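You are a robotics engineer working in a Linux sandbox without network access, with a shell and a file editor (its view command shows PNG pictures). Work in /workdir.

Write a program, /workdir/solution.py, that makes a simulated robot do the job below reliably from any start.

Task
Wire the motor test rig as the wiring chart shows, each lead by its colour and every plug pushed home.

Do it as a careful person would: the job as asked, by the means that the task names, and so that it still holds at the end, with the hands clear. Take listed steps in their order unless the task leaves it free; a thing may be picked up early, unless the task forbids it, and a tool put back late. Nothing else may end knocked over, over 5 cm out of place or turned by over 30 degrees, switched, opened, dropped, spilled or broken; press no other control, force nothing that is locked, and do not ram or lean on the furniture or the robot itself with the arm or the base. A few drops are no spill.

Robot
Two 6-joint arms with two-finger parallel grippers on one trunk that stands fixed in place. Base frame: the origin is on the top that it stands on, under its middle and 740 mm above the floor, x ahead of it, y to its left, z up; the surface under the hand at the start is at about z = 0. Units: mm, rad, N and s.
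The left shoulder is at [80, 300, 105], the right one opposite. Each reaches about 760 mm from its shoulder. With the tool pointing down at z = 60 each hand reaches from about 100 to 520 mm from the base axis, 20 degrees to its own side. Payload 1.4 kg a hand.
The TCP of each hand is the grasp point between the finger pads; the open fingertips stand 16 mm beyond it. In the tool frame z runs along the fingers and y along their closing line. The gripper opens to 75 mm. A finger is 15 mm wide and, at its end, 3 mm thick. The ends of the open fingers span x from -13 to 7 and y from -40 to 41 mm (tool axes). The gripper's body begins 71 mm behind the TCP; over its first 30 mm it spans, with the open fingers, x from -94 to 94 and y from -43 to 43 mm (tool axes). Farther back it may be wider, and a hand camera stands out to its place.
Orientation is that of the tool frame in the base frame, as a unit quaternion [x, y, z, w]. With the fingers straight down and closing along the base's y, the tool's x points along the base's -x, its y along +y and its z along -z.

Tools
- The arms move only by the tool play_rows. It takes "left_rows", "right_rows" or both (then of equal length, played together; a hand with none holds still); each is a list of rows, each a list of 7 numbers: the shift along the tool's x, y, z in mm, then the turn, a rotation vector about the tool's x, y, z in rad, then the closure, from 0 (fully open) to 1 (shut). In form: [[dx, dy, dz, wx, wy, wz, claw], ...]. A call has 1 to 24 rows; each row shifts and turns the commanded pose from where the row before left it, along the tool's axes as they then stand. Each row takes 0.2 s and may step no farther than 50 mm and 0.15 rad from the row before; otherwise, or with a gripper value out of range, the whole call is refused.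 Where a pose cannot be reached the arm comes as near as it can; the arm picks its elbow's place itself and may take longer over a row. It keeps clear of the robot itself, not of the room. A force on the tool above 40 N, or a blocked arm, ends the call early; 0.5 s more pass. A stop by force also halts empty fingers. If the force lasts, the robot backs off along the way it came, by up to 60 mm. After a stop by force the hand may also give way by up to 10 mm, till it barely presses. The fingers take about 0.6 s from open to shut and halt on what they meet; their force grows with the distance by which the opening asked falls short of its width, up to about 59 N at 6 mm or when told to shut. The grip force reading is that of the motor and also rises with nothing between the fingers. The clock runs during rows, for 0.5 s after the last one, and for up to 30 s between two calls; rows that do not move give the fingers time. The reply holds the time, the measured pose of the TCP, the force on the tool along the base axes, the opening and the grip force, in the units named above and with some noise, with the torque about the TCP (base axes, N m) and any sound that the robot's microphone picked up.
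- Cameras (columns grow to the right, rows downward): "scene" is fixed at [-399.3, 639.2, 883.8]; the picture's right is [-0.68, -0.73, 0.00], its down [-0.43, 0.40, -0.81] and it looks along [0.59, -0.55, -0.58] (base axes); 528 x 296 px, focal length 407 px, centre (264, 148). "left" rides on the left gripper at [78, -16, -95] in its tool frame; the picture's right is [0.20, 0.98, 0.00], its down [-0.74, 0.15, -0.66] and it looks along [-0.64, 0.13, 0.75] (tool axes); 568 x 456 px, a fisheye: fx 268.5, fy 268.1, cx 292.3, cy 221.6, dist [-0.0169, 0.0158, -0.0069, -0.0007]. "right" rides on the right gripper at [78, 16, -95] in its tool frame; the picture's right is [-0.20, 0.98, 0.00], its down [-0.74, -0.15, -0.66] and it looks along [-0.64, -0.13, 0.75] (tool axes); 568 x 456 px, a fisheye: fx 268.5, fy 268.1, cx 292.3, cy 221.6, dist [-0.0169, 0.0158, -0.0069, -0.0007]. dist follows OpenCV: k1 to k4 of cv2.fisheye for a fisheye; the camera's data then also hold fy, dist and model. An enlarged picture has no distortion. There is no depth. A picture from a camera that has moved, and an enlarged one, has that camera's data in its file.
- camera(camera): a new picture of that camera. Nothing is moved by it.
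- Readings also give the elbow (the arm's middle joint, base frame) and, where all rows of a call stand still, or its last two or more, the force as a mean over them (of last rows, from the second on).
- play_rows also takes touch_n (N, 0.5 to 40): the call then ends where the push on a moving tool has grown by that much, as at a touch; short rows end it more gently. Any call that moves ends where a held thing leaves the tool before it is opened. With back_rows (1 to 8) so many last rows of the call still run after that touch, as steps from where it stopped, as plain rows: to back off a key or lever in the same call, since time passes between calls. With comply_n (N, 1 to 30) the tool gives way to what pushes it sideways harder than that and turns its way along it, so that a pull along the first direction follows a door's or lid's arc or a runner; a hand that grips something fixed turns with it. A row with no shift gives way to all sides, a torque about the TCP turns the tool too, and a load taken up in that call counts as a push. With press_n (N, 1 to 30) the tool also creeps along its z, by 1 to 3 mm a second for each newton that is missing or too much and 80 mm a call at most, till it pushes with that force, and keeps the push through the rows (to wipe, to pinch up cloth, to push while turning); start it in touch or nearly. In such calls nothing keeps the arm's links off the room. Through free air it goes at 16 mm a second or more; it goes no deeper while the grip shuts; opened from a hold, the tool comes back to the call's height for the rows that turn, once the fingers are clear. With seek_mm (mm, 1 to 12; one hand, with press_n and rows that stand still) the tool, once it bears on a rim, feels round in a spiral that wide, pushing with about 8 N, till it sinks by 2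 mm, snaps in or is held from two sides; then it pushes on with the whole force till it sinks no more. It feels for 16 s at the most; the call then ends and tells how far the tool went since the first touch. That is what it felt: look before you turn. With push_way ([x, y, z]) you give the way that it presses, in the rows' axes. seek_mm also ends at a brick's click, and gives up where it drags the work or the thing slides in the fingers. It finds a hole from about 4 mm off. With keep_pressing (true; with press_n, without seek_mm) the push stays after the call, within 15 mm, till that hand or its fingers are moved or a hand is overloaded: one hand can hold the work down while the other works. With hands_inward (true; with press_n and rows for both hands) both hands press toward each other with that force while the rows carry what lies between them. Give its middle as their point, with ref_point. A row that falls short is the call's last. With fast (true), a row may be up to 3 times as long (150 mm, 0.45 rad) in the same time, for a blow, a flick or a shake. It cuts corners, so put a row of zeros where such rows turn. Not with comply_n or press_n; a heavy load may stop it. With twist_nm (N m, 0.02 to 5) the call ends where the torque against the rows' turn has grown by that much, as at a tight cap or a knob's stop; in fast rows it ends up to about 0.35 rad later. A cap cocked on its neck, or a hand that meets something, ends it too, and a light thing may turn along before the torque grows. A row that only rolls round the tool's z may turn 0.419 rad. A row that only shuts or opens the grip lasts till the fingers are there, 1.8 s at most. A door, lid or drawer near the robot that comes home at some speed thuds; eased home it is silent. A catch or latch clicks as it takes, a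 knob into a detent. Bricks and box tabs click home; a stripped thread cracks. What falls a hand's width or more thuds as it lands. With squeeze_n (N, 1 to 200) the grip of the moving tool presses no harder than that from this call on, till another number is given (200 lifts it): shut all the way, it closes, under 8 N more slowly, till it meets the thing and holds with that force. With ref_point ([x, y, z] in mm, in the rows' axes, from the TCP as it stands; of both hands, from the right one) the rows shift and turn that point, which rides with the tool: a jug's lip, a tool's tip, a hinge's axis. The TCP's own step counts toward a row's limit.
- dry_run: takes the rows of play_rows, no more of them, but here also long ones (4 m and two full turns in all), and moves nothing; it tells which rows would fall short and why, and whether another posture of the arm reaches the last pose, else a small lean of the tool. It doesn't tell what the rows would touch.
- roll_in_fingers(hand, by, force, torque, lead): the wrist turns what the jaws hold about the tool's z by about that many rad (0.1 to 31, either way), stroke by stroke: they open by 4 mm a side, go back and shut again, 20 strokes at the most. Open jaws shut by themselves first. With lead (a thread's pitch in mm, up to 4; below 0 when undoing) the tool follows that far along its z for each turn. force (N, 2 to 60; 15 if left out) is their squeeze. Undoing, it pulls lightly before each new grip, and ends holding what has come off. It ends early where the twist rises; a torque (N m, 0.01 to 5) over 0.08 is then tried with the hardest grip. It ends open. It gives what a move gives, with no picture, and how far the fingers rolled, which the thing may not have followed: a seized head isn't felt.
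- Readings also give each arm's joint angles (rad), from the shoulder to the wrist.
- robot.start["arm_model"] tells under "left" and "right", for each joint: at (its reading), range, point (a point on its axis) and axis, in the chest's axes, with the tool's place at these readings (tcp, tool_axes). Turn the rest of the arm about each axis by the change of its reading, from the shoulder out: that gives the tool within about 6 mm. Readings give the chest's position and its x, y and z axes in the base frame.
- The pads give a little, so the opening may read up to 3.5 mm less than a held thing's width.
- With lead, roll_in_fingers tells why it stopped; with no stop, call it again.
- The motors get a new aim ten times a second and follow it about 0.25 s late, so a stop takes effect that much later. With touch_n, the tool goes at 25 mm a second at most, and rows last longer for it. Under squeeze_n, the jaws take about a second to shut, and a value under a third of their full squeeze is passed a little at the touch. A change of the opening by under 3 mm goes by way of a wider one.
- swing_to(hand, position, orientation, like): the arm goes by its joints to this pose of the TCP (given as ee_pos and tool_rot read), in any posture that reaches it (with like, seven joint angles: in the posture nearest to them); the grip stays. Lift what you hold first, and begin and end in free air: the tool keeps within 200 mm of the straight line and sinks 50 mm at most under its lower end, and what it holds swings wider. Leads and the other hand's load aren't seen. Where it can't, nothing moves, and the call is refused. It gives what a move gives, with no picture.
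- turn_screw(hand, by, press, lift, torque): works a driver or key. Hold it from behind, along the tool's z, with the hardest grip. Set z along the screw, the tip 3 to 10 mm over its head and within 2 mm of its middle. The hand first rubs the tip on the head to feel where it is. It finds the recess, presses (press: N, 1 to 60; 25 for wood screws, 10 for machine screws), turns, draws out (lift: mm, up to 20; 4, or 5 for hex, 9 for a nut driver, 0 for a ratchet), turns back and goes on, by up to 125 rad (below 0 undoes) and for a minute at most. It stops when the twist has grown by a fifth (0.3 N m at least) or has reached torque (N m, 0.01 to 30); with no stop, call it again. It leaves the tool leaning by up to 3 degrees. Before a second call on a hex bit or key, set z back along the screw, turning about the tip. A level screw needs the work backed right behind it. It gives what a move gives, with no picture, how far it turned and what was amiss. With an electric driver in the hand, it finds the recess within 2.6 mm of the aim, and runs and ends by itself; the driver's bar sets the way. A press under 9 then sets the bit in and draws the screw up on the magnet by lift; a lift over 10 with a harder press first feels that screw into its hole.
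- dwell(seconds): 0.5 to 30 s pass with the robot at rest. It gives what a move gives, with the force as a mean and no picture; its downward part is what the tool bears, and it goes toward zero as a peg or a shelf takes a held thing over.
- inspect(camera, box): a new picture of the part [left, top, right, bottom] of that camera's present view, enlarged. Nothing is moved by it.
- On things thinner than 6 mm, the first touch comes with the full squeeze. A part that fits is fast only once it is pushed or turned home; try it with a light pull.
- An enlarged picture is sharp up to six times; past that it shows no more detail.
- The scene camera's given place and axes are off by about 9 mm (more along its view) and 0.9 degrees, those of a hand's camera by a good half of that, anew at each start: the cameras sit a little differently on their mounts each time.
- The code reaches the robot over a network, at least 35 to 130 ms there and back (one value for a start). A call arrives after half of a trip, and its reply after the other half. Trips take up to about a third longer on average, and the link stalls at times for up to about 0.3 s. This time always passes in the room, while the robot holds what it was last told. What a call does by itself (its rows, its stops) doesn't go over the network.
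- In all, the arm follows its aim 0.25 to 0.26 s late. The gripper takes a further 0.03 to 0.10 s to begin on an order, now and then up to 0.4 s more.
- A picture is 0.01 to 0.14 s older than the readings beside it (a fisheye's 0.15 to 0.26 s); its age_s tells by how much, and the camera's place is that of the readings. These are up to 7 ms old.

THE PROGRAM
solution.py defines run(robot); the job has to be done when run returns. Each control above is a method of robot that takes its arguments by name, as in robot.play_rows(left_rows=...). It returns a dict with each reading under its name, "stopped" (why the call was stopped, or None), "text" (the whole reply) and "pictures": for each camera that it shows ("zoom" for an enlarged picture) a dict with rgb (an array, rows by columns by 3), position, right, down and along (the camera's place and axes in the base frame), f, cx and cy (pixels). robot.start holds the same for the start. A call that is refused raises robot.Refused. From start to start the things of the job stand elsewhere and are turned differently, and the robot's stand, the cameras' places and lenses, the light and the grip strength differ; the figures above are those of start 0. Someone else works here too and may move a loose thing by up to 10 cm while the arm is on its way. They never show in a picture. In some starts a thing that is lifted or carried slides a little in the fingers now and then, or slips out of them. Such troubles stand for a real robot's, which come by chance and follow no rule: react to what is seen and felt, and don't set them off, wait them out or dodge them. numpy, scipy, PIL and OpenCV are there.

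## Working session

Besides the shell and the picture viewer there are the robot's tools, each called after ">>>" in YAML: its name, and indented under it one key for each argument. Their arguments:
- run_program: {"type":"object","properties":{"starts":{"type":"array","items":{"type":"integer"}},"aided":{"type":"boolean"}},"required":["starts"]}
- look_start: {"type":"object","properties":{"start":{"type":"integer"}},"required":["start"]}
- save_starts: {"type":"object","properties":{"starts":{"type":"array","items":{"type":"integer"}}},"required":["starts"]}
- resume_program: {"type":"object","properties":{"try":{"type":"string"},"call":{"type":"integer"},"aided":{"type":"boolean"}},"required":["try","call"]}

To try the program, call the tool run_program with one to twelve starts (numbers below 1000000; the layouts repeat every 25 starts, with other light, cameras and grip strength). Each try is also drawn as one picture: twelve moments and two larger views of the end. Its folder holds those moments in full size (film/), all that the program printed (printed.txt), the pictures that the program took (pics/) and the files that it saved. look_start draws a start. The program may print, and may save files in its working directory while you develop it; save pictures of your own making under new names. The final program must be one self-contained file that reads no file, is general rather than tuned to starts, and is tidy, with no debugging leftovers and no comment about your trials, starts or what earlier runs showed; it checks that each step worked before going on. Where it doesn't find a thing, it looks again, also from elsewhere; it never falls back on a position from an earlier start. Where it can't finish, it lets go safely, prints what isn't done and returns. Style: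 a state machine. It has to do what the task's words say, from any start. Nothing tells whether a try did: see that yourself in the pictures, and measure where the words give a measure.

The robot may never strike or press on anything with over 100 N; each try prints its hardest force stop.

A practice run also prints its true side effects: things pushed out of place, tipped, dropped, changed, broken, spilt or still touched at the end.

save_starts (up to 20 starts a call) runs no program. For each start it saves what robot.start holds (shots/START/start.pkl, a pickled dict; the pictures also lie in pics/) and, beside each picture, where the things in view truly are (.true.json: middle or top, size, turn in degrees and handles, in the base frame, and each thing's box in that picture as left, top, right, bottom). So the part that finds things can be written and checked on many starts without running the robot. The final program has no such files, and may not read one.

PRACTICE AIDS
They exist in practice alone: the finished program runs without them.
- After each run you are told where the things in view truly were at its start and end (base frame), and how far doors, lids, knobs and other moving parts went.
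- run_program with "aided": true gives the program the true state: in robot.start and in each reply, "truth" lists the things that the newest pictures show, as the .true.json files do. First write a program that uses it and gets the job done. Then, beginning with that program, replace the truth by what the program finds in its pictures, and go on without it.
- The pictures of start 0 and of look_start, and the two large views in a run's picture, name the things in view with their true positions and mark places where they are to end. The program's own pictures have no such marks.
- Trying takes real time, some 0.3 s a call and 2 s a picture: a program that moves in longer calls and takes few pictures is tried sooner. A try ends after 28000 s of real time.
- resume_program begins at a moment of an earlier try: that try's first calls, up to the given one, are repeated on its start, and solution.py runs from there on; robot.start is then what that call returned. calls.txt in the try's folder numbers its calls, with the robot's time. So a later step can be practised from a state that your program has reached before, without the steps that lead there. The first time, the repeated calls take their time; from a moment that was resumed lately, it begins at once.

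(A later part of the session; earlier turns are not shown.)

```bash
cd /workdir && cat src/c_plug.py src/d_model.py
```

```text
# ---------------------------------------------------------------- the plugs

TINTS = {  # (log R/G, log B/G) of each lead, less that of the table
    "red": (0.85, 0.17), "orange": (0.37, -0.45), "yellow": (-0.03, -0.8),
    "green": (-0.75, -0.25), "blue": (-0.6, 0.83), "black": (-0.17, 0.28),
}


class Shape:
    """A kind of plug.  Its frame sits in the body's front face, x along the pin, z up."""

    def __init__(self, section, body, pin, boot):
        self.body, self.pin, self.boot = body, pin, boot
        self.half = np.max(section)
        corners = np.c_[np.zeros(len(section)), section[np.argsort(np.arctan2(*section.T))]]
        self.rim = np.vstack([np.linspace(a, b, int(np.linalg.norm(b - a) / 0.6), False) for a, b in zip(corners, np.roll(corners, 1, 0))])
        circle = np.array([(np.cos(a), np.sin(a)) for a in np.arange(12) * np.pi / 6])
        self.parts = [np.array([(x, y, z) for x, ring in rings for y, z in ring]) for rings in (
            [(0, section), (-body, section)],
            [(-body, 4.0 * circle), (-body - boot, 3.0 * circle)],
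            [(-body - boot, 2.2 * circle), (-body - boot - 30, 6 * circle)])]


def section(half, flat):
    return np.array([(a * y, b * z) for y, z in ((half, flat), (flat, half)) for a in (-1, 1) for b in (-1, 1)])


BANANA = Shape(section(5.5, 2.28), body=25.8, pin=14.0, boot=10.0)
BLADE = Shape(section(6.0, 5.2), body=24.7, pin=7.0, boot=10.0)


def shape_of(colour):
    return BLADE if colour == "orange" else BANANA


def tint_of(rgb):
    """Log R/G, log B/G and log brightness."""
    level = np.log(rgb + 8)
    return np.stack([level[..., 0] - level[..., 1], level[..., 2] - level[..., 1], level.mean(-1)], -1)


def table_tint(view):
    """The tint of the bare table in front of the rig, or None if too little of it shows."""
    xs, ys = np.meshgrid(np.arange(-260, -15, 6.0), view.camera.p[1] + np.arange(-150, 150, 6.0))
    points = view.camera.inv()(np.c_[xs.ravel(), ys.ravel(), np.zeros(xs.size)])
    tints = tint_of(sample(view.image, view.pixel(points))[view.shows(points)])
    tints = tints[(tints[:, 0] > 0) & (tints[:, 0] < 0.45) & (tints[:, 1] < -0.05) & (tints[:, 1] > -0.6)]
    return np.median(tints, 0) if len(tints) > 60 else None


def find_colours(view, table):
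    """Marks in a picture where each lead's colour shows.  table is the tint of the bare table."""
    tint = tint_of(view.image) - table
    hue, level = tint[..., :2], tint[..., 2]
    names = [name for name in TINTS if name != "black"]
    share = hue @ unit([TINTS[name] for name in names]).T.astype(np.float32)
    vivid = (view.image / np.exp([table[0], 0, table[1]]).astype(np.float32)).std(2)
    inner = vivid > 0.5 * cv2.dilate(vivid, np.ones((5, 5)))
    masks = {name: (share.argmax(-1) == k) & (share[..., k] > (0.5 if name == "blue" else 0.4) * np.hypot(*TINTS[name]))
             for k, name in enumerate(names)}
    for name in ("orange", "yellow"):
        masks[name] &= inner
    masks["orange"] = cv2.morphologyEx(masks["orange"].astype(np.uint8), cv2.MORPH_OPEN, np.ones((2, 2)), anchor=(0, 0)) > 0
    grey, window = view.image.mean(2), np.ones((5, 5))
    darkest, lightest = cv2.erode(grey, window), cv2.dilate(grey, window)
    fringe = cv2.dilate((masks["blue"] | masks["green"]).astype(np.uint8), window) > 0
    fringe |= (grey > 0.5 * (darkest + lightest) + 3) & (level > -0.55)
    thin = (cv2.morphologyEx(level, cv2.MORPH_BLACKHAT, np.ones((7, 7))) > 0.35) & (cv2.dilate(sum(masks.values()).astype(np.uint8), np.ones((9, 9))) == 0)
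    masks["black"] = ((np.linalg.norm(hue - TINTS["black"], axis=-1) < 0.22) | thin) & (level < -0.25) & ~fringe
    view.masks = {name: cv2.GaussianBlur(mask.astype(np.float32), (0, 0), 0.6) * view.clear for name, mask in masks.items()}
    view.covered = np.minimum(1, sum(view.masks.values()) + 1 - view.clear)
    view.bare = ((np.linalg.norm(hue, axis=-1) < 0.14) & (level > -0.5)).astype(np.float32)


def lying(x, y, heading, shape):
    return Pose([x, y, shape.half], turn(heading * Z))


def outline(shape, eye):
    """Points on the plug's outline as seen from eye (plug frame): place, outward normal, tangent."""
    axes = np.linalg.svd(-(eye + shape.body / 2 * X)[None])[2]

    def flat(points):
        seen = (points - eye) @ axes.T
        return (seen[:, 1:] / np.abs(seen[:, :1]) * 100).astype(np.float32)

    hulls = [part[cv2.convexHull(flat(part), returnPoints=False)[:, 0]] for part in shape.parts]
    rims, rows = [flat(hull) for hull in hulls], []
    for k, hull in enumerate(hulls[:2]):
        for a, b in zip(hull, np.roll(hull, -1, 0)):
            tangent = unit(b - a)
            normal = unit(np.cross(tangent, a - eye))
            normal *= np.sign(normal @ (a - hull.mean(0)))
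            count = int(np.linalg.norm(np.cross(b - a, unit(a - eye))) / 0.9)
            for t in (np.arange(count) + 1) / (count + 1):
                point = a + t * (b - a)
                beside = flat((point + 0.8 * normal)[None])[0].tolist()
                if all(cv2.pointPolygonTest(rim, beside, False) < 0 for j, rim in enumerate(rims) if j != k):
                    rows.append((point, normal, tangent))
    return np.array(rows).transpose(1, 0, 2)


def match_outline(view, colour, in_camera, reach):
    """Looks up to reach mm to either side of each outline point for the end of the plug's colour."""
    points, normals, tangents = outline(shape_of(colour), in_camera.inv().p)
    pixels, normal, scale = view.across(in_camera(points), normals @ in_camera.R.T, tangents @ in_camera.R.T)
    offsets = (reach * scale + 2)[:, None] * np.linspace(-1, 1, 61)
    lines = pixels[:, None] + offsets[..., None] * normal[:, None]
    level, clear = sample(view.masks[colour], lines), sample(view.hidden(colour), lines) < 0.2
    falls = (level[:, :-1] >= 0.5) & (level[:, 1:] < 0.5) & clear[:, :-1] & clear[:, 1:]
    row, best = np.arange(len(points)), np.where(falls, np.abs(offsets[:, 1:]), np.inf).argmin(1)
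    between = (level[row, best] - 0.5) / np.maximum(level[row, best] - level[row, best + 1], 1e-6)
    found = pixels + (offsets[row, best] + between * (offsets[:, 1] - offsets[:, 0]))[:, None] * normal
    good = falls.any(1)
    return points[good], found[good], normal[good], scale[good], int(clear[:, 30].sum())


def fit_plug(sights, colour, guess, sigma, reaches=(4, 2.5, 1.5, 1.0)):
    """Fits a plug to pictures, each with its camera's pose.  sigma tells how far (plug axes) it may be from the guess.

    Gives the pose, the share of the outline in view that fits, and the number of points that do.
    """
    nudge, prior = np.zeros(6), np.diag(1 / np.square(sigma))

    def placed(d=0):
        return guess * Pose().nudged(nudge + d)

    for reach in reaches:
        matches = [match_outline(view, colour, camera.inv() * placed(), reach) for view, camera in sights]

        def misses(d):
            return np.concatenate([((view.pixel((camera.inv() * placed(d))(points)) - found) * normal).sum(1) / scale
                                   for (view, camera), (points, found, normal, scale, _) in zip(sights, matches)])

        miss, J = jacobian(misses, POSE_STEPS)
        doubt = np.hypot(0.25, 0.5 / np.concatenate([match[3] for match in matches]))
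        step = np.zeros(6)
        for slack in np.geomspace(reach, reach / 4, 6):
            weights = 1 / (1 + (miss + J @ step) ** 2 / (doubt ** 2 + slack ** 2)) ** 2 / (1.5 * doubt) ** 2
            step = np.linalg.solve(J.T @ (weights[:, None] * J) + prior, -J.T @ (weights * miss) - prior @ nudge)
        nudge = nudge + step
    fitting = int((np.abs(miss + J @ step) < 2 * doubt).sum())
    return placed(), fitting / max(1, sum(match[4] for match in matches)), fitting


def sharpest(view, camera, colour, guess, nudges, costs, in_hand=False):
    """Which nudge (plug axes) lays the rims of a plug's body best on edges of the picture, and how well, from 0 to 1."""
    shape, shade, scores = shape_of(colour), np.log(view.image + 10), 0
    in_camera, turns = camera.inv() * guess, Rotation.from_rotvec(nudges[:, 3:]).as_matrix()
    others = (sum(view.masks[name] for name in TINTS if name not in (colour, "black")) > 0.5).astype(np.uint8)
    others = cv2.dilate(cv2.morphologyEx(others, cv2.MORPH_OPEN, np.ones((7, 7))), np.ones((9, 9))).astype(np.float32)
    up = shape.rim @ unit(in_camera.inv().p * (0, 1, 1))
    aside = np.sqrt(np.maximum(0, (shape.rim ** 2).sum(1) - up ** 2))
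    for x, chosen in ((0, up > 3.5), (-shape.body, up > 3.5), (-shape.body, (up < -2.5) & (aside > 2.8))):
        rim = shape.rim[chosen]
        on, beyond = (view.pixel(in_camera((points + x * X) @ turns.transpose(0, 2, 1) + nudges[:, None, :3])) for points in (rim, 1.1 * rim))
        step = unit(beyond - on) * 0.3 * view.focal[0] / np.linalg.norm(in_camera(x * X))
        contrast = np.tanh(np.linalg.norm(sample(shade, on + step) - sample(shade, on - step), axis=2) / 0.3)
        if x:
            contrast *= np.maximum(*(sample(view.masks[colour], on + k * step) for k in (-3, 3)))
            contrast += in_hand * (0.4 - contrast) * sample(others, on - step)  # the edges of other leads tell nothing
        else:
            contrast *= 1 - np.maximum(*(sample(view.bare, on - k * step) for k in (2.5, 6)))
            contrast *= 1 - in_hand * 0.45 * (1 - sample(view.bare, on + 3 * step))  # the table shows beyond its front
        shown = sample(view.clear, on + step) * sample(view.clear, on - step)
        scores = scores + (shown * contrast).sum(1) / (shown.sum(1) + 1) / 3
    best = np.argmax(scores - costs)
    return nudges[best], scores[best]


def likeness(views, colour, middles, axes):
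    """How much the pictures look like a plug whose body has each of these middles and axes, from 0 to 1."""
    shape = shape_of(colour)
    end, side = shape.body / 2, shape.half
    groups = [[(a, b) for a in np.linspace(3 - end, end - 3, 5) for b in (1.8 - side, 0, side - 1.8)],
              [(a, b) for a in np.linspace(3 - end, end - 3, 4) for b in (-side - 3, side + 3)],
              [(a, b) for a in (0, 3) for b in (-3.5, -1.5, 1.5, 3.5)],
              [(-end - a, 0) for a in (6, 9, 12, 15)],
              [(-end - a, b) for a in (12, 16) for b in (-5.5, 5.5)]]
    offsets, ends = np.concatenate(groups), np.cumsum([len(group) for group in groups])
    total, weight = 0, 0.1
    for view in views:
        sight = unit(middles - view.camera.p)
        sideways = np.cross(axes, sight)
        overhang = side * np.abs((sight * axes).sum(1)) / np.maximum(np.linalg.norm(sideways, axis=1), 0.3)
        along = np.tile(offsets[:, 0], (len(middles), 1))
        along[:, ends[1]:ends[2]] += end + 2.5 + overhang[:, None]
        points = middles[:, None] + along[..., None] * axes[:, None] + offsets[:, 1, None] * unit(sideways)[:, None]
        index = view.index(points)
        own = view.masks[colour][index]
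        shown = 1 - view.covered[index] + own
        body, _, _, boot, _ = (part.mean(1) for part in np.split(np.minimum(1, own + 1 - shown), ends[:-1], axis=1))
        _, flank, front, _, waist = (part.mean(1) for part in np.split(own, ends[:-1], axis=1))
        seen = shown[:, :ends[0]].mean(1) ** 2 * ~backdrop(view, middles, colour)
        total, weight = total + seen * body * (1 - flank) * (1 - front) * (0.4 + 0.6 * boot) * (1 - 0.6 * waist), weight + seen
    return total / weight


def backdrop(view, points, colour):
    """Whether the rig, where it shows behind these points, has this colour itself."""
    eye = view.camera.p
    behind = eye + (points - eye) * (-eye[0] / np.maximum(points[:, :1] - eye[0], 1e-3))
    alike = np.full(len(points), colour == "black")
    for first, last, _, paint in BOXES:
        alike |= (paint == colour) & (first - 40 < -behind[:, 1]) & (-behind[:, 1] < last + 40)
    return alike & (behind[:, 2] > -3)


def settle(views, colour, guess):
    """A plug's pose from pictures and the share of its outline that fits.  One that nearly lies flat is taken to."""
    shape, sights = shape_of(colour), [(view, view.camera) for view in views]
    plug, share, _ = fit_plug(sights, colour, guess, [3, 3, 3, 0.01, 0.15, 0.2], (3.5, 2, 1.2))
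    if plug(-shape.body / 2 * X)[2] < shape.half + 2 and abs(plug.slope) < 0.14:
        plug, share, _ = fit_plug(sights, colour, lying(*plug.p[:2], plug.heading, shape), [2, 2, 0.1, 0.01, 0.01, 0.1], (2, 1.2))
    return plug, share


class Scene:
    """Where the leads are in space: the cells that no picture shows bare and two show in a lead's colour."""

    CELL, BARE = 2.5, 64
    AXES = np.array([turn(heading * Z) @ turn(-slope * Y) @ X for heading in np.arange(36) * np.pi / 18
                     for slope in np.radians([0, -14, 14, -30, 30, -50, 50])])

    def __init__(self, views, low, high):
        self.views, self.clouds, self.middle = views, {}, (low[1] + high[1]) / 2
        pictures = []
        for view in views:
            code = sum(cv2.dilate((view.masks[name] > 0.4).astype(np.uint8), np.ones((3, 3))) << k for k, name in enumerate(TINTS))
            pictures.append((np.where(code, code, self.BARE) * view.clear).astype(np.uint8))
        layers = []
        for z in np.arange(low[2], high[2], self.CELL):
            cells = np.mgrid[low[0]:high[0]:self.CELL, low[1]:high[1]:self.CELL, z:z + 1].reshape(3, -1).T
            for view, picture in zip(views, pictures):
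                cells = cells[picture[view.index(cells)] != self.BARE]
            layers.append(cells)
        cells = np.vstack(layers)
        codes = np.array([picture[view.index(cells)] for view, picture in zip(views, pictures)])
        for k, colour in enumerate(TINTS):
            votes = (codes >> k & 1).astype(bool)
            cloud, votes = cells[votes.sum(0) > 1], votes[:, votes.sum(0) > 1]
            merit, needed = (40.0 * votes.sum(0) - cloud[:, 2] + 100).astype(np.float32), np.zeros(len(cloud), bool)
            for view, vote in zip(views, votes):  # a cell counts if it is the likeliest cause of some pixel
                best, index = np.zeros(view.clear.shape, np.float32), view.index(cloud)
                np.maximum.at(best, index, merit * vote)
                vote &= ~backdrop(view, cloud, colour)
                needed |= vote & (merit > cv2.dilate(best, np.ones((3, 3)))[index] - 11)
            self.clouds[colour] = cloud[needed & (votes.sum(0) > 1) & (cloud[:, 0] < -6) & (cloud[:, 1] < TRAY_EDGE)]

    def spans(self, y):
        return np.abs(y - self.middle) < 270

    def taken(self, points):
        """How surely some lead is at each of these points: no picture may show it bare."""
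        return np.min([view.covered[view.index(points)] for view in self.views], 0)

    def fade(self):
        """Lets go of the pictures, but for where they show leads."""
        for view in self.views:
            view.image = view.masks = view.bare = None

    def plugs(self, colour, wanted):
        """Scores and poses of what looks like a loose plug of this colour, the best first."""
        shape, cloud, girth = shape_of(colour), self.clouds[colour], 0
        for view in self.views:
            inside = cv2.distanceTransform((view.masks[colour] > 0.5).astype(np.uint8), cv2.DIST_L2, 3)
            width = inside[view.index(cloud)] * np.linalg.norm(cloud - view.camera.p, axis=1) / view.focal[0]
            girth = np.maximum(girth, width * ~backdrop(view, cloud, colour))
        middles = cloud[(girth > 4) & (girth < 11) & ((cloud[:, 0] < -45) | (cloud[:, 2] < 30))]
        if not len(middles):
            return []
        stout, middles = cKDTree(cloud[girth > 3]), middles[::len(middles) // 350 + 1]
        middles, axes = np.repeat(middles, len(self.AXES), 0), np.tile(self.AXES, (len(middles), 1))
        for reach in (-7, 7):
            within = stout.query(middles + reach * axes, distance_upper_bound=2.5)[0] < np.inf
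            middles, axes = middles[within], axes[within]
        parts = np.array_split(np.arange(len(middles)), len(middles) // 2000 + 1)
        scores = np.concatenate([likeness(self.views, colour, middles[part], axes[part]) for part in parts])
        scores, found = scores * (1 - 0.15 * np.abs(axes[:, 2])), []
        while len(found) <= wanted and scores.max(initial=0) > 0.35 and sum(score > 0.75 for score, _ in found) < wanted:
            best = scores.argmax()
            plug, share = settle(self.views, colour, pointing(middles[best] + shape.body / 2 * axes[best], axes[best]))
            middle = plug(-shape.body / 2 * X)
            if all(np.linalg.norm(middle - other(-shape.body / 2 * X)) > 9 for _, other in found):
                found.append((max(scores[best], *likeness(self.views, colour, middle[None], plug.R.T[:1])) * (0.5 + 0.5 * share), plug))
            scores[np.linalg.norm(middles - middles[best], axis=1) < 6] = 0
            scores[(np.abs(plug.inv()(middles) + shape.body / 2 * X) < (shape.body, shape.half + 3, 14)).all(1)] = 0
        return sorted(found, key=lambda hit: -hit[0])

    def trace(self, colour, plug, length):
        """Follows the cable from a plug for up to so many mm, in points 5 mm apart."""
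        shape, cloud = shape_of(colour), self.clouds[colour]
        line, direction = [plug(-(shape.body + shape.boot) * X)], -plug.R[:, 0]
        while 5 * len(line) < length:
            offsets = (cloud - line[-1]) * (1, 1, 0.7)
            distance = np.linalg.norm(offsets, axis=1)
            ahead = offsets @ direction / np.maximum(distance, 1e-6)
            for reach, cone in ((13, 0.6), (26, 0.75), (48, 0.8)):
                near = (distance > 5) & (distance < reach) & (ahead > cone)
                if near.sum() > 2:
                    break
            else:
                break
            pull = np.exp((ahead[near] - 1) / 0.15) @ unit(cloud[near] - line[-1])
            direction = unit(0.25 * direction + unit(pull))
            line.append(line[-1] + 5 * direction)
        return np.array(line)


# ---------------------------------------------------------------- where a hand truly is

MIN_EDGE_POINTS = 25


class HandModel:
    """Kalman filter over the rig's place, the joints' offsets and sag, the camera's seat, and a local rest."""

    RIG, OFFSETS, SAG, SEAT, LOCAL = slice(0, 3), slice(3, 9), slice(9, 12), slice(12, 18), slice(18, 24)
    LOCAL_SPREAD = np.diag(np.array([1.2] * 3 + [0.005] * 3) ** 2)
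    PLAY = np.diag(np.array([0.4] * 3 + [0.0015] * 3) ** 2)
    RIG_SPREAD = np.array([100, 100, 0.2])
    STEPS = [0.05, 0.05, 1e-4] + [1e-4] * 9 + POSE_STEPS * 2

    def __init__(self, chain, nominal_seat):
        self.chain, self.nominal_seat = chain, nominal_seat
        self.state = np.zeros(24)
        self.state[self.SAG] = np.radians([-0.7, -1.4, -0.3])
        sigma = np.r_[self.RIG_SPREAD, [0.05] * 6, [0.009] * 3, [4.0] * 3, [0.011] * 3, np.zeros(6)]
        self.spread = np.diag(sigma ** 2)
        self.spread[self.LOCAL, self.LOCAL] = self.LOCAL_SPREAD
        self.last_look = None

    def tool(self, read, q, d=0):
        """The tool in the rig frame, from its pose and joint angles as read."""
        state = self.state + d
        nominal, J = self.chain.forward(q)
        bent = q + state[self.OFFSETS]
        bent[1:4] += state[self.SAG] * J[2, 1:4] / 400
        rig = Pose([state[0], state[1], 0], turn(state[2] * Z))
        return (rig.inv() * self.chain.forward(bent)[0] * nominal.inv() * read).nudged(state[self.LOCAL])

    def seat(self, d=0):
        """The camera in the tool frame."""
        return self.nominal_seat.nudged((self.state + d)[self.SEAT])

    def reading_for(self, goal, q=None, margin=0.0):
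        """The pose and joint angles that will be read with the tool at goal, and by how much the arm falls short."""
        read = Pose([self.state[0], self.state[1], 0], turn(self.state[2] * Z)) * goal
        for _ in range(2):
            q, _ = self.chain.inverse(read, q, margin)
            read = read * self.tool(read, q).inv() * goal
        return (read, *self.chain.inverse(read, q, margin))

    def travel(self, read):
        """Forgets the local rest as the hand gets away from where it last looked."""
        if self.last_look is not None:
            way = read.minus(self.last_look)
            way = np.linalg.norm(way[:3]) + 200 * np.linalg.norm(way[3:])
            keep = np.exp(-way / 400)
            self.state[self.LOCAL] *= keep
            self.spread[self.LOCAL] *= keep
            self.spread[:, self.LOCAL] *= keep
            self.spread[self.LOCAL, self.LOCAL] += (1 - keep ** 2) * self.LOCAL_SPREAD + min(1, 0.2 + way / 5) * self.PLAY
        self.last_look = read

    def learn(self, misses, weight, rounds=3):
        """Takes in a measurement: misses(d) is what the state, changed by d, leaves unexplained."""
        change, prior = np.zeros(len(self.state)), np.linalg.inv(self.spread)
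        for _ in range(rounds):
            miss, J = jacobian(lambda d: misses(change + d), self.STEPS)
            spread = np.linalg.inv(prior + J.T @ weight @ J)
            change = change - spread @ (J.T @ weight @ miss + prior @ change)
        self.state, self.spread = self.state + change, (spread + spread.T) / 2

    def place_rig(self, place):
        """Starts afresh from a rough place of the rig in the base frame."""
        self.state[self.RIG] = place
        self.spread[self.RIG], self.spread[:, self.RIG] = 0, 0
        self.spread[self.RIG, self.RIG] = np.diag(self.RIG_SPREAD ** 2)

    def follow(self, views, q, afresh=False):
        """Learns from the rig in pictures from one place and tells how many of its edge points fit."""
        view = views[0]
        read = view.as_read * self.nominal_seat.inv()
        self.travel(read)

        def camera(d=0):
            return self.tool(read, q, d) * self.seat(d)

        if afresh:
            guess = search_rig(view)
            if guess is None:
                return 0
            heading = (view.as_read * guess.inv()).heading
            self.place_rig([*(view.as_read.p - turn(heading * Z) @ guess.p)[:2], heading])
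            spread, reaches = np.diag(np.array([6] * 3 + [0.03] * 3) ** 2), (4, 2, 1.2)
        else:
            guess = camera()
            J = jacobian(lambda d: camera(d).minus(guess), self.STEPS)[1]
            spread = 4 * J @ self.spread @ J.T
            vague = np.sqrt(np.trace(spread[:3, :3]) + 200 ** 2 * np.trace(spread[3:, 3:]))
            reaches = np.geomspace(np.clip(0.7 * vague, 3, 12), 1.2, 4)
        nudge, weight, doubts = fit_rig(views, guess, spread, reaches)
        fitting = int((doubts < 0.2).sum()) if afresh else len(doubts)  # only the jacks tell the rig from other things
        if fitting >= MIN_EDGE_POINTS:
            seen, pull = guess.nudged(nudge), np.linalg.solve(spread, nudge)
            beyond = np.linalg.solve(weight + 1e-6 * np.linalg.inv(spread), pull)
            self.learn(lambda d: camera(d).minus(seen) - beyond, weight)
        return fitting
```

```bash
cd /workdir && cat src/e_arm.py src/f_plan.py; cat build.sh
```

```text
# ---------------------------------------------------------------- one arm

FULL_OPENING = 75.0
SLOW = 12  # mm a row: a stop by force then comes well under 100 N
FINGER = [np.array(part, float) for part in (  # convex parts of the finger on +y, when shut, in the tool frame
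    [(7, 0, 16), (7, 3.4, 16), (-1, 0, 14.5), (-1, 3, 14.5), (-9, 0, 7), (-22, 0, -9), (-22, 6, -9), (7, 0, -9), (7, 8, -9)],
    [(-22, 0, -9), (-22, 6, -9), (7, 0, -9), (7, 8, -9), (8, 25.5, -54), (8, 25.5, -75), (8, 0, -75), (-65, 0, -75), (-50, 25, -75)])]
FINGERTIP = np.array([6, 1.7, 16])
PALM = np.array([(x, y, z) for x in (0, -90) for y in (-62, 62) for z in (-70, -135)], float)
CAMERA_HOUSING = np.array([(x, y, z) for x in (40, 94) for y in (-40, 40) for z in (-75, -125)], float)
STIFFNESS = np.array([300, 330, 330, 11, 11, 11]) * 1000.0  # of the joints, N mm per rad
FLEX = 0.33  # mm per newton by which the readings run ahead of a hand that pushes
SHOULDER_ROOM = 62.0  # the hand has to keep this far from the shoulder's upright axis
SOUNDS = ("snap", "pop")  # of a plug that goes home, and of one that comes out


def hand_parts(opening):
    return [(part + opening / 2 * Y) * (1, side, 1) for part in FINGER for side in (-1, 1)] + [PALM]


def extent(nudge):
    """The size of a nudge in mm, its turn counted at the length of the hand."""
    return max(np.linalg.norm(nudge[:3]), 170 * np.linalg.norm(nudge[3:]))


def limited(nudge, most):
    return nudge / max(1, extent(nudge) / most)


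class Arm:
    """Moves one hand in the rig frame and takes its pictures."""

    def __init__(self, robot, hand):
        self.robot, self.hand, self.reply = robot, hand, robot.start
        self.side = 1 if hand == "left" else -1
        chain = Chain(robot.start["arm_model"][hand], np.array(robot.start["chest position"], float))
        self.model = HandModel(chain, self.read.inv() * View(robot.start["pictures"][hand]).as_read)
        self.command = self.read  # where the rows have sent the hand
        self.slack = np.zeros(6)  # how far the command is kept beyond its aim, against friction, sag and load
        self.unsure = False  # whether a stop has moved the command since the hand last stood free
        self.closure = 0.0
        self.table = None  # the bare table's tint in this hand's pictures
        self.heard = set()

    def reading(self, name):
        return self.reply[f"{self.hand}_{name}"]

    @property
    def read(self):
        return Pose(self.reading("ee_pos"), Rotation.from_quat(self.reading("tool_rot")).as_matrix())

    @property
    def q(self):
        return np.array(self.reading("joint angles"), float)[self.model.chain.joints]

    @property
    def width(self):
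        return self.reading("gripper_width")

    @property
    def tool(self):
        return self.model.tool(self.read, self.q)

    @property
    def lag(self):
        """How far the hand trails its command: about 3 mm for each newton that holds it back."""
        return self.command.minus(self.read)

    def effort(self, goal, margin=0.04):
        """How hard a tool pose is for the arm: 0 with the wrist at ease, and infinite if it cannot get there."""
        reading, q, short = self.model.reading_for(goal, margin=margin)
        from_shoulder = reading(filled(CAMERA_HOUSING)) - self.model.chain.points[0]
        if short > 1 or np.linalg.norm(from_shoulder[:, :2], axis=1).min() < SHOULDER_ROOM:
            return np.inf
        return 5 * max(0, abs(q[-1]) - 1.4)

    def reaches(self, *goals, margin=0.04):
        return all(self.effort(goal, margin) < np.inf for goal in goals)

    def steer(self, *aims, step=35, rest=1):
        """Sends the hand through these poses of the base frame.  Tells whether it got there without a stop."""
        rows = []
        for aim in aims:
            way = aim.nudged(self.slack).minus(self.command)
            count = max(1, int(np.ceil(max(np.linalg.norm(way[:3]) / step, np.linalg.norm(way[3:]) / 0.13))))
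            for _ in range(count):
                rows.append(np.r_[way[:3] @ self.command.R, way[3:] @ self.command.R] / count)
                self.command = self.command.nudged(way / count)
        rows = [[float(v) for v in (*row, self.closure)] for row in rows + [np.zeros(6)] * rest]
        for first in range(0, len(rows), 24):
            self.reply = self.robot.play_rows(**{f"{self.hand}_rows": rows[first:first + 24]})
            self.heard |= {sound for line in self.reply["text"].splitlines() for sound in SOUNDS
                           if line.startswith("heard") and sound in line}
            if self.reply["stopped"] or "out of reach" in self.reply["text"]:  # either moves the command to the hand
                self.stand_free()
                self.unsure = True
                return False
        return True

    def stand_free(self):
        """Takes the command to be where the hand is."""
        self.command, self.slack, self.unsure = self.read, np.zeros(6), False

    def fly(self, aim):
        """Goes through free air to a pose of the base frame.  Tells whether it got near."""
        for _ in range(3):
            self.slack = np.zeros(6)
            self.steer(aim)
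            if not self.reply["stopped"]:
                self.stand_free()
            if extent(aim.minus(self.read)) < 15:
                return True
        return False

    def hover(self, pose):
        """Goes to a place to look from.  If need be the hand leans forward, turns, or stays a little short of it."""
        for lean, spin in sorted(itertools.product(range(0, 31, 6), (0, 25, -25, 50, -50)), key=lambda way: way[0] + abs(way[1])):
            goal = Pose(pose.p, turn(np.radians(spin) * Z) @ pose.R @ turn(-np.radians(lean) * Y))
            if self.reaches(goal, margin=0.1):
                return self.fly(self.model.reading_for(goal, margin=0.1)[0])
        aim, q, _ = self.model.reading_for(pose * Pose(R=turn(-0.35 * Y)), margin=0.1)
        nearest = self.model.chain.forward(q)[0]
        return extent(aim.minus(nearest)) < 80 and nearest.p[2] > aim.p[2] - 25 and self.fly(nearest)

    def move(self, *goals, **pace):
        """Goes through these tool poses in straight lines.  If the arm has to dodge on the way, it makes for the last anew."""
        self.slack = limited(self.slack, 6)
        aims = [self.model.reading_for(goal, self.q)[0] for goal in goals]
        return self.steer(*aims, **pace) or not self.reply["stopped"] and self.steer(aims[-1], **pace)

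    def correct(self, *goals, step=SLOW, most=14):
        """Goes to tool poses nearby, making up for the hand's lag by at most so many mm."""
        self.slack = limited(self.lag, most)
        return self.steer(*(self.model.reading_for(goal, self.q)[0] for goal in goals), step=step)

    def bear(self, goal, force, point, step=4):
        """Aims so that the soft joints, with the tool at goal, exert this force at this point."""
        reading, q, _ = self.model.reading_for(goal, self.q)
        into_base = reading.R @ goal.R.T
        pose, J = self.model.chain.forward(q)
        torques = J.T @ np.r_[into_base @ force, into_base @ np.cross(point - goal.p, force)]
        return self.steer(self.model.chain.forward(q + torques / STIFFNESS)[0] * pose.inv() * reading, step=step)

    def open_to(self, opening):
        """Sets the opening for the moves that follow."""
        self.closure = float(np.clip(1 - opening / FULL_OPENING, 0, 1))

    def grip(self, opening):
        self.open_to(opening)
        return self.steer(rest=3)

    def let_loose(self, opening):
        """Takes any load off the arm, so that the hand will not spring away, and opens."""
        if extent(self.lag) > 9:
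            self.slack = np.zeros(6)
            self.steer(self.read, step=SLOW)
        self.grip(opening)

    def find_fingertips(self, views):
        """Learns the camera's seat from the open fingertips, seen against different places of the table."""
        view = views[0]
        grey = np.max([v.image.mean(2) / np.median(v.image.mean(2)[v.clear > 0]) for v in views], 0)
        down, found = hand_pose([0, 0, 0], 0, 30).R.T @ -Z, []
        tips = [(FINGERTIP + self.width / 2 * Y) * (1, side, 1) for side in (-1, 1)]
        for tip in tips:
            guess, lower = view.pixel(self.model.seat().inv()([tip, tip + down]))
            along, per_mm = unit(lower - guess), np.linalg.norm(lower - guess)
            a, b = np.mgrid[-30:16:0.1, -22:22:0.1] * per_mm
            pixels = guess + a[..., None] * along + b[..., None] * (-along[1], along[0])
            patch = sample(grey.astype(np.float32), pixels)
            dark, light = np.percentile(patch[:200], 10), np.percentile(patch[200:], 60)
            labels = cv2.connectedComponents((patch < 0.55 * dark + 0.45 * light).astype(np.uint8))[1]
            if light < 1.5 * dark or not labels[:40].any():
                return False
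            finger = labels == np.bincount(labels[:40].ravel())[1:].argmax() + 1
            last = np.flatnonzero(finger.any(1)).max()
            columns = np.flatnonzero(finger[max(0, last - 12)])
            if last > len(finger) - 5 or not 15 < np.ptp(columns) < 70:
                return False
            found.append(pixels[last, int(round(columns.mean()))])

        def misses(d):
            return (view.pixel(self.model.seat(d).inv()(tips)) - found).ravel()

        miss, J = jacobian(misses, self.model.STEPS)
        if miss @ np.linalg.solve(J @ self.model.spread @ J.T + np.eye(4), miss) > 25:
            return False
        self.model.learn(misses, np.eye(4) / 0.5 ** 2)
        return True

    def enlarge(self, wide, point, size):
        """An enlarged picture of so many mm around a point in the camera's axes."""
        half = min(size / 2 * wide.focal[0] / np.linalg.norm(point), 200)
        rows, columns = wide.clear.shape
        u, v = np.clip(wide.pixel(point), half + 1, (columns - half - 1, rows - half - 1))
        box = [int(round(value)) for value in (u - half, v - half, u + half, v + half)]
        return View(self.robot.inspect(camera=self.hand, box=box)["pictures"]["zoom"])

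    def look(self, point=None, size=70, plugs=(), afresh=False):
        """A wide picture and, with a point of the rig frame, an enlarged one.  They tell the hand where it is.

        plugs are the convex parts (rig frame) of what stands before the jacks.
        """
        into_camera, seat = (self.tool * self.model.seat()).inv(), self.model.seat().inv()
        hand = [seat(part) for part in hand_parts(self.width)]
        views = [View(self.robot.camera(camera=self.hand)["pictures"][self.hand]).without(hand, 2.0)]
        if point is not None:
            views.append(self.enlarge(views[0], into_camera(point), size).without(hand, 0.5))
        covers = [into_camera(part) for part in plugs]
        fitting = self.model.follow([view.without(covers, 1.5) for view in views], self.q, afresh)
        tool = self.model.tool(views[0].as_read * self.model.nominal_seat.inv(), self.q)
        for view in views:
            view.camera, view.fitting = tool * self.model.seat(), fitting
        tint = table_tint(views[0])
        self.table = self.table if tint is None else tint
        if self.table is not None:
            for view in views:
                find_colours(view, self.table)
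        return views


# ---------------------------------------------------------------- planning

WIRING = {  # the chart: each lead's left and right jack
    "red": ("supply +", "controller +"), "black": ("supply -", "controller -"),
    "orange": ("tester OUT", "controller IN"), "yellow": ("controller A", "motor 1"),
    "blue": ("controller B", "motor 3"), "green": ("controller C", "motor 2"),
}
LEAD_OF = {jack: colour for colour, jacks in WIRING.items() for jack in jacks}
OTHER_JACK = {jack: other for jacks in WIRING.values() for jack, other in (jacks, jacks[::-1])}
CABLE_LENGTH = dict.fromkeys(WIRING, 430.0) | {"orange": 310.0}
OPENING = 19.0
STUB = 60.0  # how far a seated plug and the stiff start of its cable stand out
STUCK, DETOUR = 12.0, 5.5  # the costs of a plug that lies under a seated one, and of laying one aside
RIG_BLOCKS = [((0, -last, 0), (120, -first, top)) for first, last, top, _ in BOXES] + [
    ((0, -BOARD_ENDS[1], 0), (130, -BOARD_ENDS[0], 13)),  # board
    ((15, -480, 0), (120, -90, 102)),  # knob and cooling fins
    ((8, -645, 0), (110, -575, 135)),  # motor
    ((110, -700, 0), (200, 50, 400)),  # chart
    ((-200, TRAY_EDGE + 4, 0), (0, 300, 30))]  # tray
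HAND_POINTS = np.vstack([filled(part) for part in hand_parts(OPENING) + hand_parts(0)[:4] + [CAMERA_HOUSING]])
STANCES = [(abs(pitch - 33) / 10 + abs(wrap(np.radians(2 * yaw))) * 3 + 4 * (abs(yaw) > 90), pitch, yaw)
           for pitch in (33, 39, 22, 6) for yaw in (0, -15, 15, -30, 30, 180)]

Grasp = collections.namedtuple("Grasp", "cost tool on_body to_plug_in")


class Plug:
    """A loose plug: its pose, the scene that showed it, and its cable as far as that could be followed."""

    def __init__(self, colour, pose, scene):
        self.colour, self.shape, self.pose, self.scene = colour, shape_of(colour), pose, scene
        self.line = scene.trace(colour, pose, CABLE_LENGTH[colour] / 2)

    @property
    def middle(self):
        return self.pose(-20 * X)


def seated_pose(jack, roll=0.0):
    return Pose(jack_point(jack), turn(np.radians(roll) * X))


def staged_pose(arm, held, jack, roll):
    """Where a plug is held, with the hand as upright as the arm allows, to be looked at against the bare table."""
    for pitch, back in ((8, 90), (14, 102), (20, 115), (30, 60)):
        tilt = np.arctan2(held.R[2, 0], -held.R[2, 2]) - np.radians(pitch)
        pose = Pose(jack_point(jack) + (-back, 0, 14), turn(tilt * Y) @ turn(np.radians(roll) * X))
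        if arm.reaches(pose.shifted(14 * Z) * held.inv(), margin=0.1):
            break
    return pose


def grip_at(handle, pitch, yaw):
    """The tool's pose with the fingertips just under this place of a lead."""
    hand = hand_pose([0, 0, 0], np.degrees(handle.heading) + yaw, pitch)
    return hand.shifted((*handle.p[:2], max(0.8, handle.p[2] - 4.7)) - hand.R @ (FINGERTIP * (1, 0, 1)))


def between_fingers(held):
    """Where a plug (tool frame) comes to lie as the fingers shut on it."""
    along, across = unit(held.R[:, 0] * (1, 0, 1)), np.sign(held.R[1, 1]) * Y
    return Pose(held.p * (1, 0, 1), np.transpose([along, across, np.cross(along, across)]))


def slips(held):
    """The ways that a plug may have slid and turned in the fingers, as nudges, and how unlikely each is."""
    grip = held.inv()(FINGERTIP * (1, 0, 1) - 4 * Z)
    along, up, angle = np.mgrid[-3:7:3, -4:7.1:0.25, -0.56:0.57:0.0175].reshape(3, -1)
    turns = np.outer(angle, Y)
    shifts = grip - Rotation.from_rotvec(turns).apply(grip) + np.outer(along, X) + np.outer(up, Z)
    return np.c_[shifts, turns], 0.2 * np.tanh(np.linalg.norm([along / 2, up, angle / 0.06], axis=0) / 9)


def clearance(tool, seated):
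    """The least distance from the hand to the rig and to the plugs in these jacks."""
    blocks = RIG_BLOCKS + [(jack_point(jack) - (STUB, 5, 6), jack_point(jack) + (0, 5, 6)) for jack in seated]
    low, high = np.array(blocks).transpose(1, 0, 2)
    points = tool(HAND_POINTS)[:, None]
    return np.linalg.norm(np.maximum(0, np.maximum(low - points, points - high)), axis=2).min()


def surroundings(plug, scene, seated):
    """Points of all the leads but this plug and the start of its cable."""
    own = np.vstack([plug.pose(np.outer(np.arange(-36, 15, 3), X)), plug.line[:12]])
    own = cKDTree(own * (1, 1, 0.6))
    clouds = [cloud[own.query(cloud * (1, 1, 0.6))[0] > 12] if colour in (plug.colour, "black") else cloud
              for colour, cloud in scene.clouds.items()]
    stubs = [jack_point(jack) - np.outer(np.arange(STUB), X) for jack in seated]
    return np.vstack(clouds + stubs)


def hindrance(tool, half, scene, others):
    """How much other leads are in the way of the fingers as they shut on something of this half width."""
    tip, across = tool(FINGERTIP * (1, 0, 1)), tool.R[:, 1]
    a, b, up = np.meshgrid(np.arange(-4, 9, 2.0), np.arange(half + 2.5, OPENING / 2 + 3, 1.0), (1.5, 6))
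    offsets = a[..., None] * np.cross(across, Z) + up[..., None] * Z
    low = sum(scene.taken(tip + offsets + side * b[..., None] * across).max(-1).mean() for side in (-1, 1))
    x, y, z = tool.inv()(others).T
    within = (x < 10) & (x > np.interp(-z, (-16, -7, 9, 75), (-3, -11, -24, -67))) & (np.abs(y) < OPENING / 2 + 2) & (z > -45)
    on_top = within & (z < 16) & (others[:, 2] > tip[2] + 8) & (others[:, 2] < tip[2] + 18) & (np.abs(y) < half)
    between = (within & (others[:, 2] >= tip[2] + 18)).sum()
    pinched = min(10, 0.3 * within.sum()) if half < 3 else 0  # fingers that shut on a cable hold all others too
    return 40 * low + min(6, 0.5 * on_top.sum()) + min(2.5, 0.05 * between) + pinched


def way_past(tool, others, seated):
    """The sidestep with which the shut fingertips come down past the cables that hang over a grip."""
    tip = tool(FINGERTIP * (1, 0, 1) - 3 * X)
    over = others[others[:, 2] > tip[2] + 15]
    steps = [a * np.cross(tool.R[:, 1], Z) + b * tool.R[:, 1] for a in (0, -9, 9) for b in (0, -7, 7, -13, 13)]
    steps = [step for step in steps if not step.any() or clearance(tool.shifted(step + 14 * Z), seated) > 0]
    return min(steps, key=lambda step: 0.02 * np.linalg.norm(step) + np.exp(-((over - tip - step)[:, :2] ** 2).sum(1) / 30).sum())


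def way_out(plug, tool, others):
    """How far to draw a gripped plug back, along the table, before nothing lies over its front."""
    x, y, z = plug.pose.inv()(others).T
    over = x[(np.abs(y) < 8) & (z > 6) & (x > (plug.pose.inv() * tool)(FINGERTIP)[0]) & (x < plug.shape.pin + 2)]
    return plug.shape.pin + 6 - np.sort(over)[2] if len(over) > 5 else 0


def way_in(arm, held, jack, seated, room=3.0):
    """How far to roll a plug held like this so that the arm can push it home, or None if it cannot."""
    for roll in (0,) if LEAD_OF[jack] == "orange" else (0, 12, 22, 32):
        home = seated_pose(jack, -arm.side * roll) * held.inv()
        if clearance(home, set(seated) - {jack}) > room and arm.reaches(home, home.shifted(-30 * X), margin=0.07):
            return -arm.side * roll
    return None


def way_to_grasp(arm, plug, jack, seated, scene):
    """This arm's best grasp on a plug or, failing that, on its cable.  jack is where it is to go at once, if anywhere."""
    shape, others, best = plug.shape, surroundings(plug, scene, seated), None
    handles = [(0.25 * (back - 6), plug.pose * Pose((back - shape.body) * X), shape.half) for back in (6, 9, 13, 17, 21)]
    handles += [(7 + 0.2 * k, pointing(plug.line[k] - 4 * Z, plug.line[k - 1] - plug.line[k + 1]), 2.2)
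                for k in range(1, min(14, len(plug.line) - 1), 2)]

    @functools.cache
    def effort(pitch, yaw, on_body):
        tool = grip_at(handles[0 if on_body else -1][1], pitch, yaw)
        return arm.effort(tool) if arm.reaches(tool.shifted(50 * Z)) else np.inf

    for cost, handle, half, pitch, yaw in sorted(((a + b, handle, half, pitch, yaw) for a, handle, half in handles
                                                  for b, pitch, yaw in STANCES), key=lambda option: option[0]):
        if best and cost >= best.cost:
            break
        tool, on_body = grip_at(handle, pitch, yaw), half == shape.half
        cost += hindrance(tool, half, scene, others)
        if best and cost >= best.cost or effort(pitch, yaw, on_body) == np.inf \
                or min(clearance(tool.shifted(up * Z), seated) for up in (0, 15, 30, 45)) < 2:
            continue
        cost += effort(pitch, yaw, on_body) + 8 * (clearance(tool.shifted(13 * X), ()) < 2)
        roll = way_in(arm, between_fingers(tool.inv() * plug.pose), jack, seated, 6) if jack and on_body and abs(yaw) < 90 else None
        cost += 5 * bool(jack) if roll is None else abs(roll) / 20
        if not best or cost < best.cost:
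            best = Grasp(cost, tool, on_body, roll is not None)
    return best


def crossing_signs(starts, ways, line):
    """For straight ways and each piece of a line, seen from above: the sign of their crossing with the way on top, or 0."""
    def cross(p, q):
        return p[..., 0] * q[..., 1] - p[..., 1] * q[..., 0]

    offsets, ways, pieces = line[:-1] - starts[..., None, :], ways[..., None, :], np.diff(line, axis=0)
    area = cross(ways, pieces) + 1e-9
    s, t = cross(offsets, pieces) / area, cross(offsets, ways) / area
    return np.sign(area) * ((s >= 0) & (s < 1) & (t >= 0) & (t < 1))


def weave(views, lines):
    """The sum of the signs of two leads' crossings and their number, under (upper lead, lower lead) as the pictures show."""
    (first, a), (second, b) = lines.items()
    signs, found = crossing_signs(a[:-1], np.diff(a, axis=0), b), {pair: np.zeros(2) for pair in itertools.permutations(lines)}

    def covered(line, k, colour):
        points = np.linspace(line[max(0, k - 1)], line[min(len(line) - 1, k + 2)], 25)
        return sum(view.masks[colour][view.index(points)].sum() for view in views)

    for i, j in np.argwhere(signs):
        if covered(a, i, second) > covered(b, j, first):
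            found[second, first] += -signs[i, j], 1
        else:
            found[first, second] += signs[i, j], 1
    return found


def exposure(jacks, grips, doubt=0):
    """From 0 to 1, how far plugs to be gripped at these points are out of the fingers' reach with these jacks taken."""
    aside = np.abs(grips[..., 1:2] + [JACKS[jack][0] for jack in jacks]).min(-1, initial=np.inf)
    return np.interp(aside, (20 - doubt / 2, 32 + doubt), (1, 0)) * np.interp(grips[..., 0] + doubt, (-160, -100, -70), (0, 0.2, 1))


def dragged(first, goal, second, length):
    """Roughly where the second plug of a lead comes to lie when the first is taken to goal."""
    way, side = goal - first, np.sign(second - first)[..., 1]
    toward = way[..., 1] * side
    share = np.interp(toward, (-60, 60), (0, 1)) * np.interp(np.abs(second - first)[..., 1], (80, 200), (1, 0.2))
    ahead = share * np.maximum(0, way[..., 0] - 20) - np.interp(toward, (-230, -80), (25, 0))
    drawn = np.maximum(0, np.abs(second - goal)[..., 1] - 0.62 * length)
    return second + ahead[..., None] * X + (side * (share * np.clip(toward / 3, 0, 20) - drawn))[..., None] * Y


class Plan:
    """Weighs the orders in which the leads could be wired, one whole lead after the other.

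    grips tells for each open jack where its plug would be gripped.  Those of one lead may be arrays, to weigh many
    layouts at once.  crossed tells how the leads cross, as weave does.
    """

    def __init__(self, grips, seated, crossed):
        self.grips, self.seated, self.crossed = grips, seated, crossed
        self.leads = frozenset(LEAD_OF[jack] for jack in grips)
        self.rest, self.snag = functools.cache(self.rest), functools.cache(self.snag)

    def end(self, jack):
        """Where the plug for a jack is.  One that was not seen is taken to lie by its fellow."""
        return jack_point(jack) if jack in self.seated else self.grips.get(jack, self.grips.get(OTHER_JACK[jack]))

    def snag(self, first, second):
        """What speaks against wiring one lead while another is still loose.

        The first one's plugs pass over everything, so it comes to lie on the second wherever that leaves its loop
        and was not on top already.  The two end up linked if each then has to lie on top of the other.
        """
        left, right = (jack_point(jack)[1] for jack in WIRING[first])
        ends, jacks = [self.end(jack) for jack in WIRING[second]], [jack_point(jack) for jack in WIRING[second]]

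        def before(point):
            return 1.0 * ((right < point[..., 1]) & (point[..., 1] < left))

        now, later = (before(a) * (a[..., 0] > -185) - before(b) * (b[..., 0] > -185) for a, b in (ends, jacks))
        over, count = self.crossed.get((second, first), (0, 0))
        under = now - over
        twists = (np.abs(under) + np.abs(later - under)) * (under != 0) * (under != later)
        apart = max(right - jacks[0][1], jacks[1][1] - left) > 0  # then the cables are too short to stay linked
        pried = shape_of(first) is BLADE and jacks[0][1] > left and jacks[1][1] < right  # a blade gives way to a light tug
        draped = sum(before(end) * np.interp(end[..., 0], (-220, -175, -130), (0, 2, 0)) for end in ends)
        return (8 * twists if apart or pried else np.maximum(0, 4 * twists - 7)) + 5 * pried + draped + 0.5 * count

    def carry(self, jack, goal):
        """What speaks against taking a jack's plug to goal, and where that leaves the lead's other plug."""
        first, second, length = self.grips[jack], self.end(OTHER_JACK[jack]), CABLE_LENGTH[LEAD_OF[jack]]
        cost = np.linalg.norm(goal - first, axis=-1) / 300
        if OTHER_JACK[jack] not in self.grips:
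            return cost + (OTHER_JACK[jack] not in self.seated) * 5, None
        apart = (goal - second)[..., 1] * np.sign(first - second)[..., 1]
        cost = cost + np.maximum(0, np.linalg.norm(goal - second, axis=-1) - 0.72 * length) / 15 + np.clip((70 - apart) / 14, 0, 8)
        return cost, dragged(first, goal, second, length)

    def taken(self, leads):
        return self.seated | {jack for jack in self.grips if LEAD_OF[jack] not in leads}

    def after(self, jack, leads):
        """The cost of wiring these leads, from the moment that this jack's plug is in the hand."""
        cost, second = self.carry(jack, jack_point(jack) - 20 * X)
        if second is not None:
            cost = cost + 0.7 * STUCK * exposure(self.taken(leads) | {jack}, second, 10)
        later = leads - {LEAD_OF[jack]}
        return cost + sum(self.snag(LEAD_OF[jack], colour) for colour in later) + self.rest(later)

    def rest(self, leads):
        """The least cost of wiring these leads, once the others are done."""
        costs = [STUCK * exposure(self.taken(leads), grip) + self.after(jack, leads)
                 for jack, grip in self.grips.items() if LEAD_OF[jack] in leads]
        return functools.reduce(np.minimum, costs) if costs else 0

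    def laid_at(self, jack, goals, lines):
        """The cost of laying a jack's plug at each of these points and wiring everything from there."""
        colour, grip, (cost, second) = LEAD_OF[jack], self.grips[jack], self.carry(jack, goals)
        grips = self.grips | {jack: goals} | ({} if second is None else {OTHER_JACK[jack]: second})
        crossed, outward = dict(self.crossed), 1 if jack == WIRING[colour][1] else -1
        for other in self.leads & set(lines) - {colour}:
            signs = outward * crossing_signs(grip, goals - grip, lines[other])
            over, count = crossed.get((colour, other), (0, 0))
            crossed[colour, other] = over + signs.sum(1), count
            cost = cost + 1.5 * np.abs(signs).sum(1)
        if OTHER_JACK[jack] in self.seated:
            cost = cost + np.maximum(0, np.linalg.norm(goals - jack_point(OTHER_JACK[jack]), axis=1) - 0.68 * CABLE_LENGTH[colour]) / 5
        return cost + Plan(grips, self.seated, crossed).rest(self.leads)
#!/bin/bash
# build.sh [final]
cd /workdir
if [ "$1" = final ]; then cat src/[a-g]_*.py | grep -v '# dev$' > solution.py
else cat src/[a-g]_*.py dev/rec.py $1 > solution.py; fi
python3 -m py_compile solution.py
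```

```bash
cd /workdir && python3 dev/final_sheet.py 019 tmp/a.png "controller C,motor 2" 2>&1 | tail -5; ls runs/019_start52 runs/019_start52/film; sed -n 275,283p src/g_job.py; cat dev/rec.py; cat dev/final_sheet.py
```

```text
runs/019_start52:
calls.pkl
calls.txt
film
film.png
looks.pkl
notes.txt
pics
printed.txt
solution.py

runs/019_start52/film:
00_0s.png
01_34s.png
02_84s.png
03_127s.png
04_182s.png
05_258s.png
06_321s.png
07_447s.png
08_617s.png
09_762s.png
10_891s.png
11_994s.png
        for jack, plug in self.plugs_by_jack().items():
            if self.tries[plug.colour] < TRIES_PER_LEAD:
                cost = 1.5 * (plug.scene not in self.scenes) + abs(plug.middle[1] - self.arm.tool.p[1]) / 300
                options.append((cost + plan.after(jack, plan.leads) - 3 * (OTHER_JACK[jack] in self.seated), jack, plug))
                options.append((cost + self.free_spots(plug)[0][0] + DETOUR * (1 + self.tries[plug.colour, "laid"] / 2), None, plug))
        return sorted(options, key=lambda option: option[0])

    def choose(self):
        """Picks the next plug, where it is to go, and the hand."""


# ---- development only: record every call
import pickle as _pickle, time as _time
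np.set_printoptions(suppress=True, linewidth=220, precision=2)
class _Recorder:
    def __init__(s, robot):
        s._r = robot; s.start = robot.start; s.Refused = robot.Refused; s.calls = []; s.f = open('calls.pkl', 'wb')
        _pickle.dump(robot.start, s.f)
    def __getattr__(s, name):
        def call(**kw):
            try: r = getattr(s._r, name)(**kw)
            except s.Refused as e:
                _pickle.dump((name, kw, str(e)), s.f); s.calls.append(name); raise
            s.calls.append(name)
            slim = dict(r, pictures={k: {a: b for a, b in p.items() if a != 'rgb'} for k, p in r.get('pictures', {}).items()})
            _pickle.dump((name, kw, slim), s.f); s.f.flush()
            return r
        return call
_run = run
def run(robot):
    _run(robot if type(robot).__name__ == 'Replay' else _Recorder(robot))
def note(job, *a):
    arm = job.arm or job.arms[0]
    t = max(x.reply['t'] for x in job.arms)
    print(len(getattr(arm.robot, 'calls', ())), f'{t:.0f}s', arm.hand[0], *a, ('STOP ' + str(arm.reply['stopped'])[:90]) if arm.reply.get('stopped') else '', flush=True, file=_notes)
_look = Arm.look
def _logged_look(self, *a, **k):
    vs = _look(self, *a, **k); v = vs[-1]; tool = v.camera * self.model.seat().inv()
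    if type(self.robot).__name__ != 'Replay':
        with open('looks.pkl', 'ab') as f:
            _pickle.dump((len(self.robot.calls), self.hand, v.camera.p, v.camera.R, tool.p, tool.R, self.table, v.fitting, self.width, self.model.state.copy()), f)
    return vs
Arm.look = _logged_look
_notes = open('notes.txt', 'a')
# last close-up of chosen jacks for each start: final_sheet.py RUN out.png [jack,jack..]
import sys,glob,os,re
from PIL import Image, ImageDraw
runs=sorted(glob.glob(f'/workdir/runs/{sys.argv[1]}_start*'),key=lambda r:int(r.split('start')[1])); jacks=sys.argv[3].split(',')
S=130; W=Image.new('RGB',(S*len(runs),S*len(jacks)))
for i,r in enumerate(runs):
    files=sorted((f for f in glob.glob(r+'/pics/*.png') if not os.path.basename(f).startswith('000')),key=lambda f:int(os.path.basename(f).split('_')[0]))
    nums=[int(l.split()[0]) for l in open(r+'/calls.txt') if l.split()[-1] in('camera','inspect')]; fs=dict(zip(nums,files))
    for j,jack in enumerate(jacks):
        n=[int(l.split()[0]) for l in open(r+'/notes.txt') if f'seated {jack} ' in l][-1]
        im=Image.open(fs[n]).convert('RGB').rotate(180).resize((S,S),Image.LANCZOS); ImageDraw.Draw(im).text((2,2),r.split('start')[1],fill=(255,255,0)); W.paste(im,(i*S,j*S))
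W.save(sys.argv[2])
```

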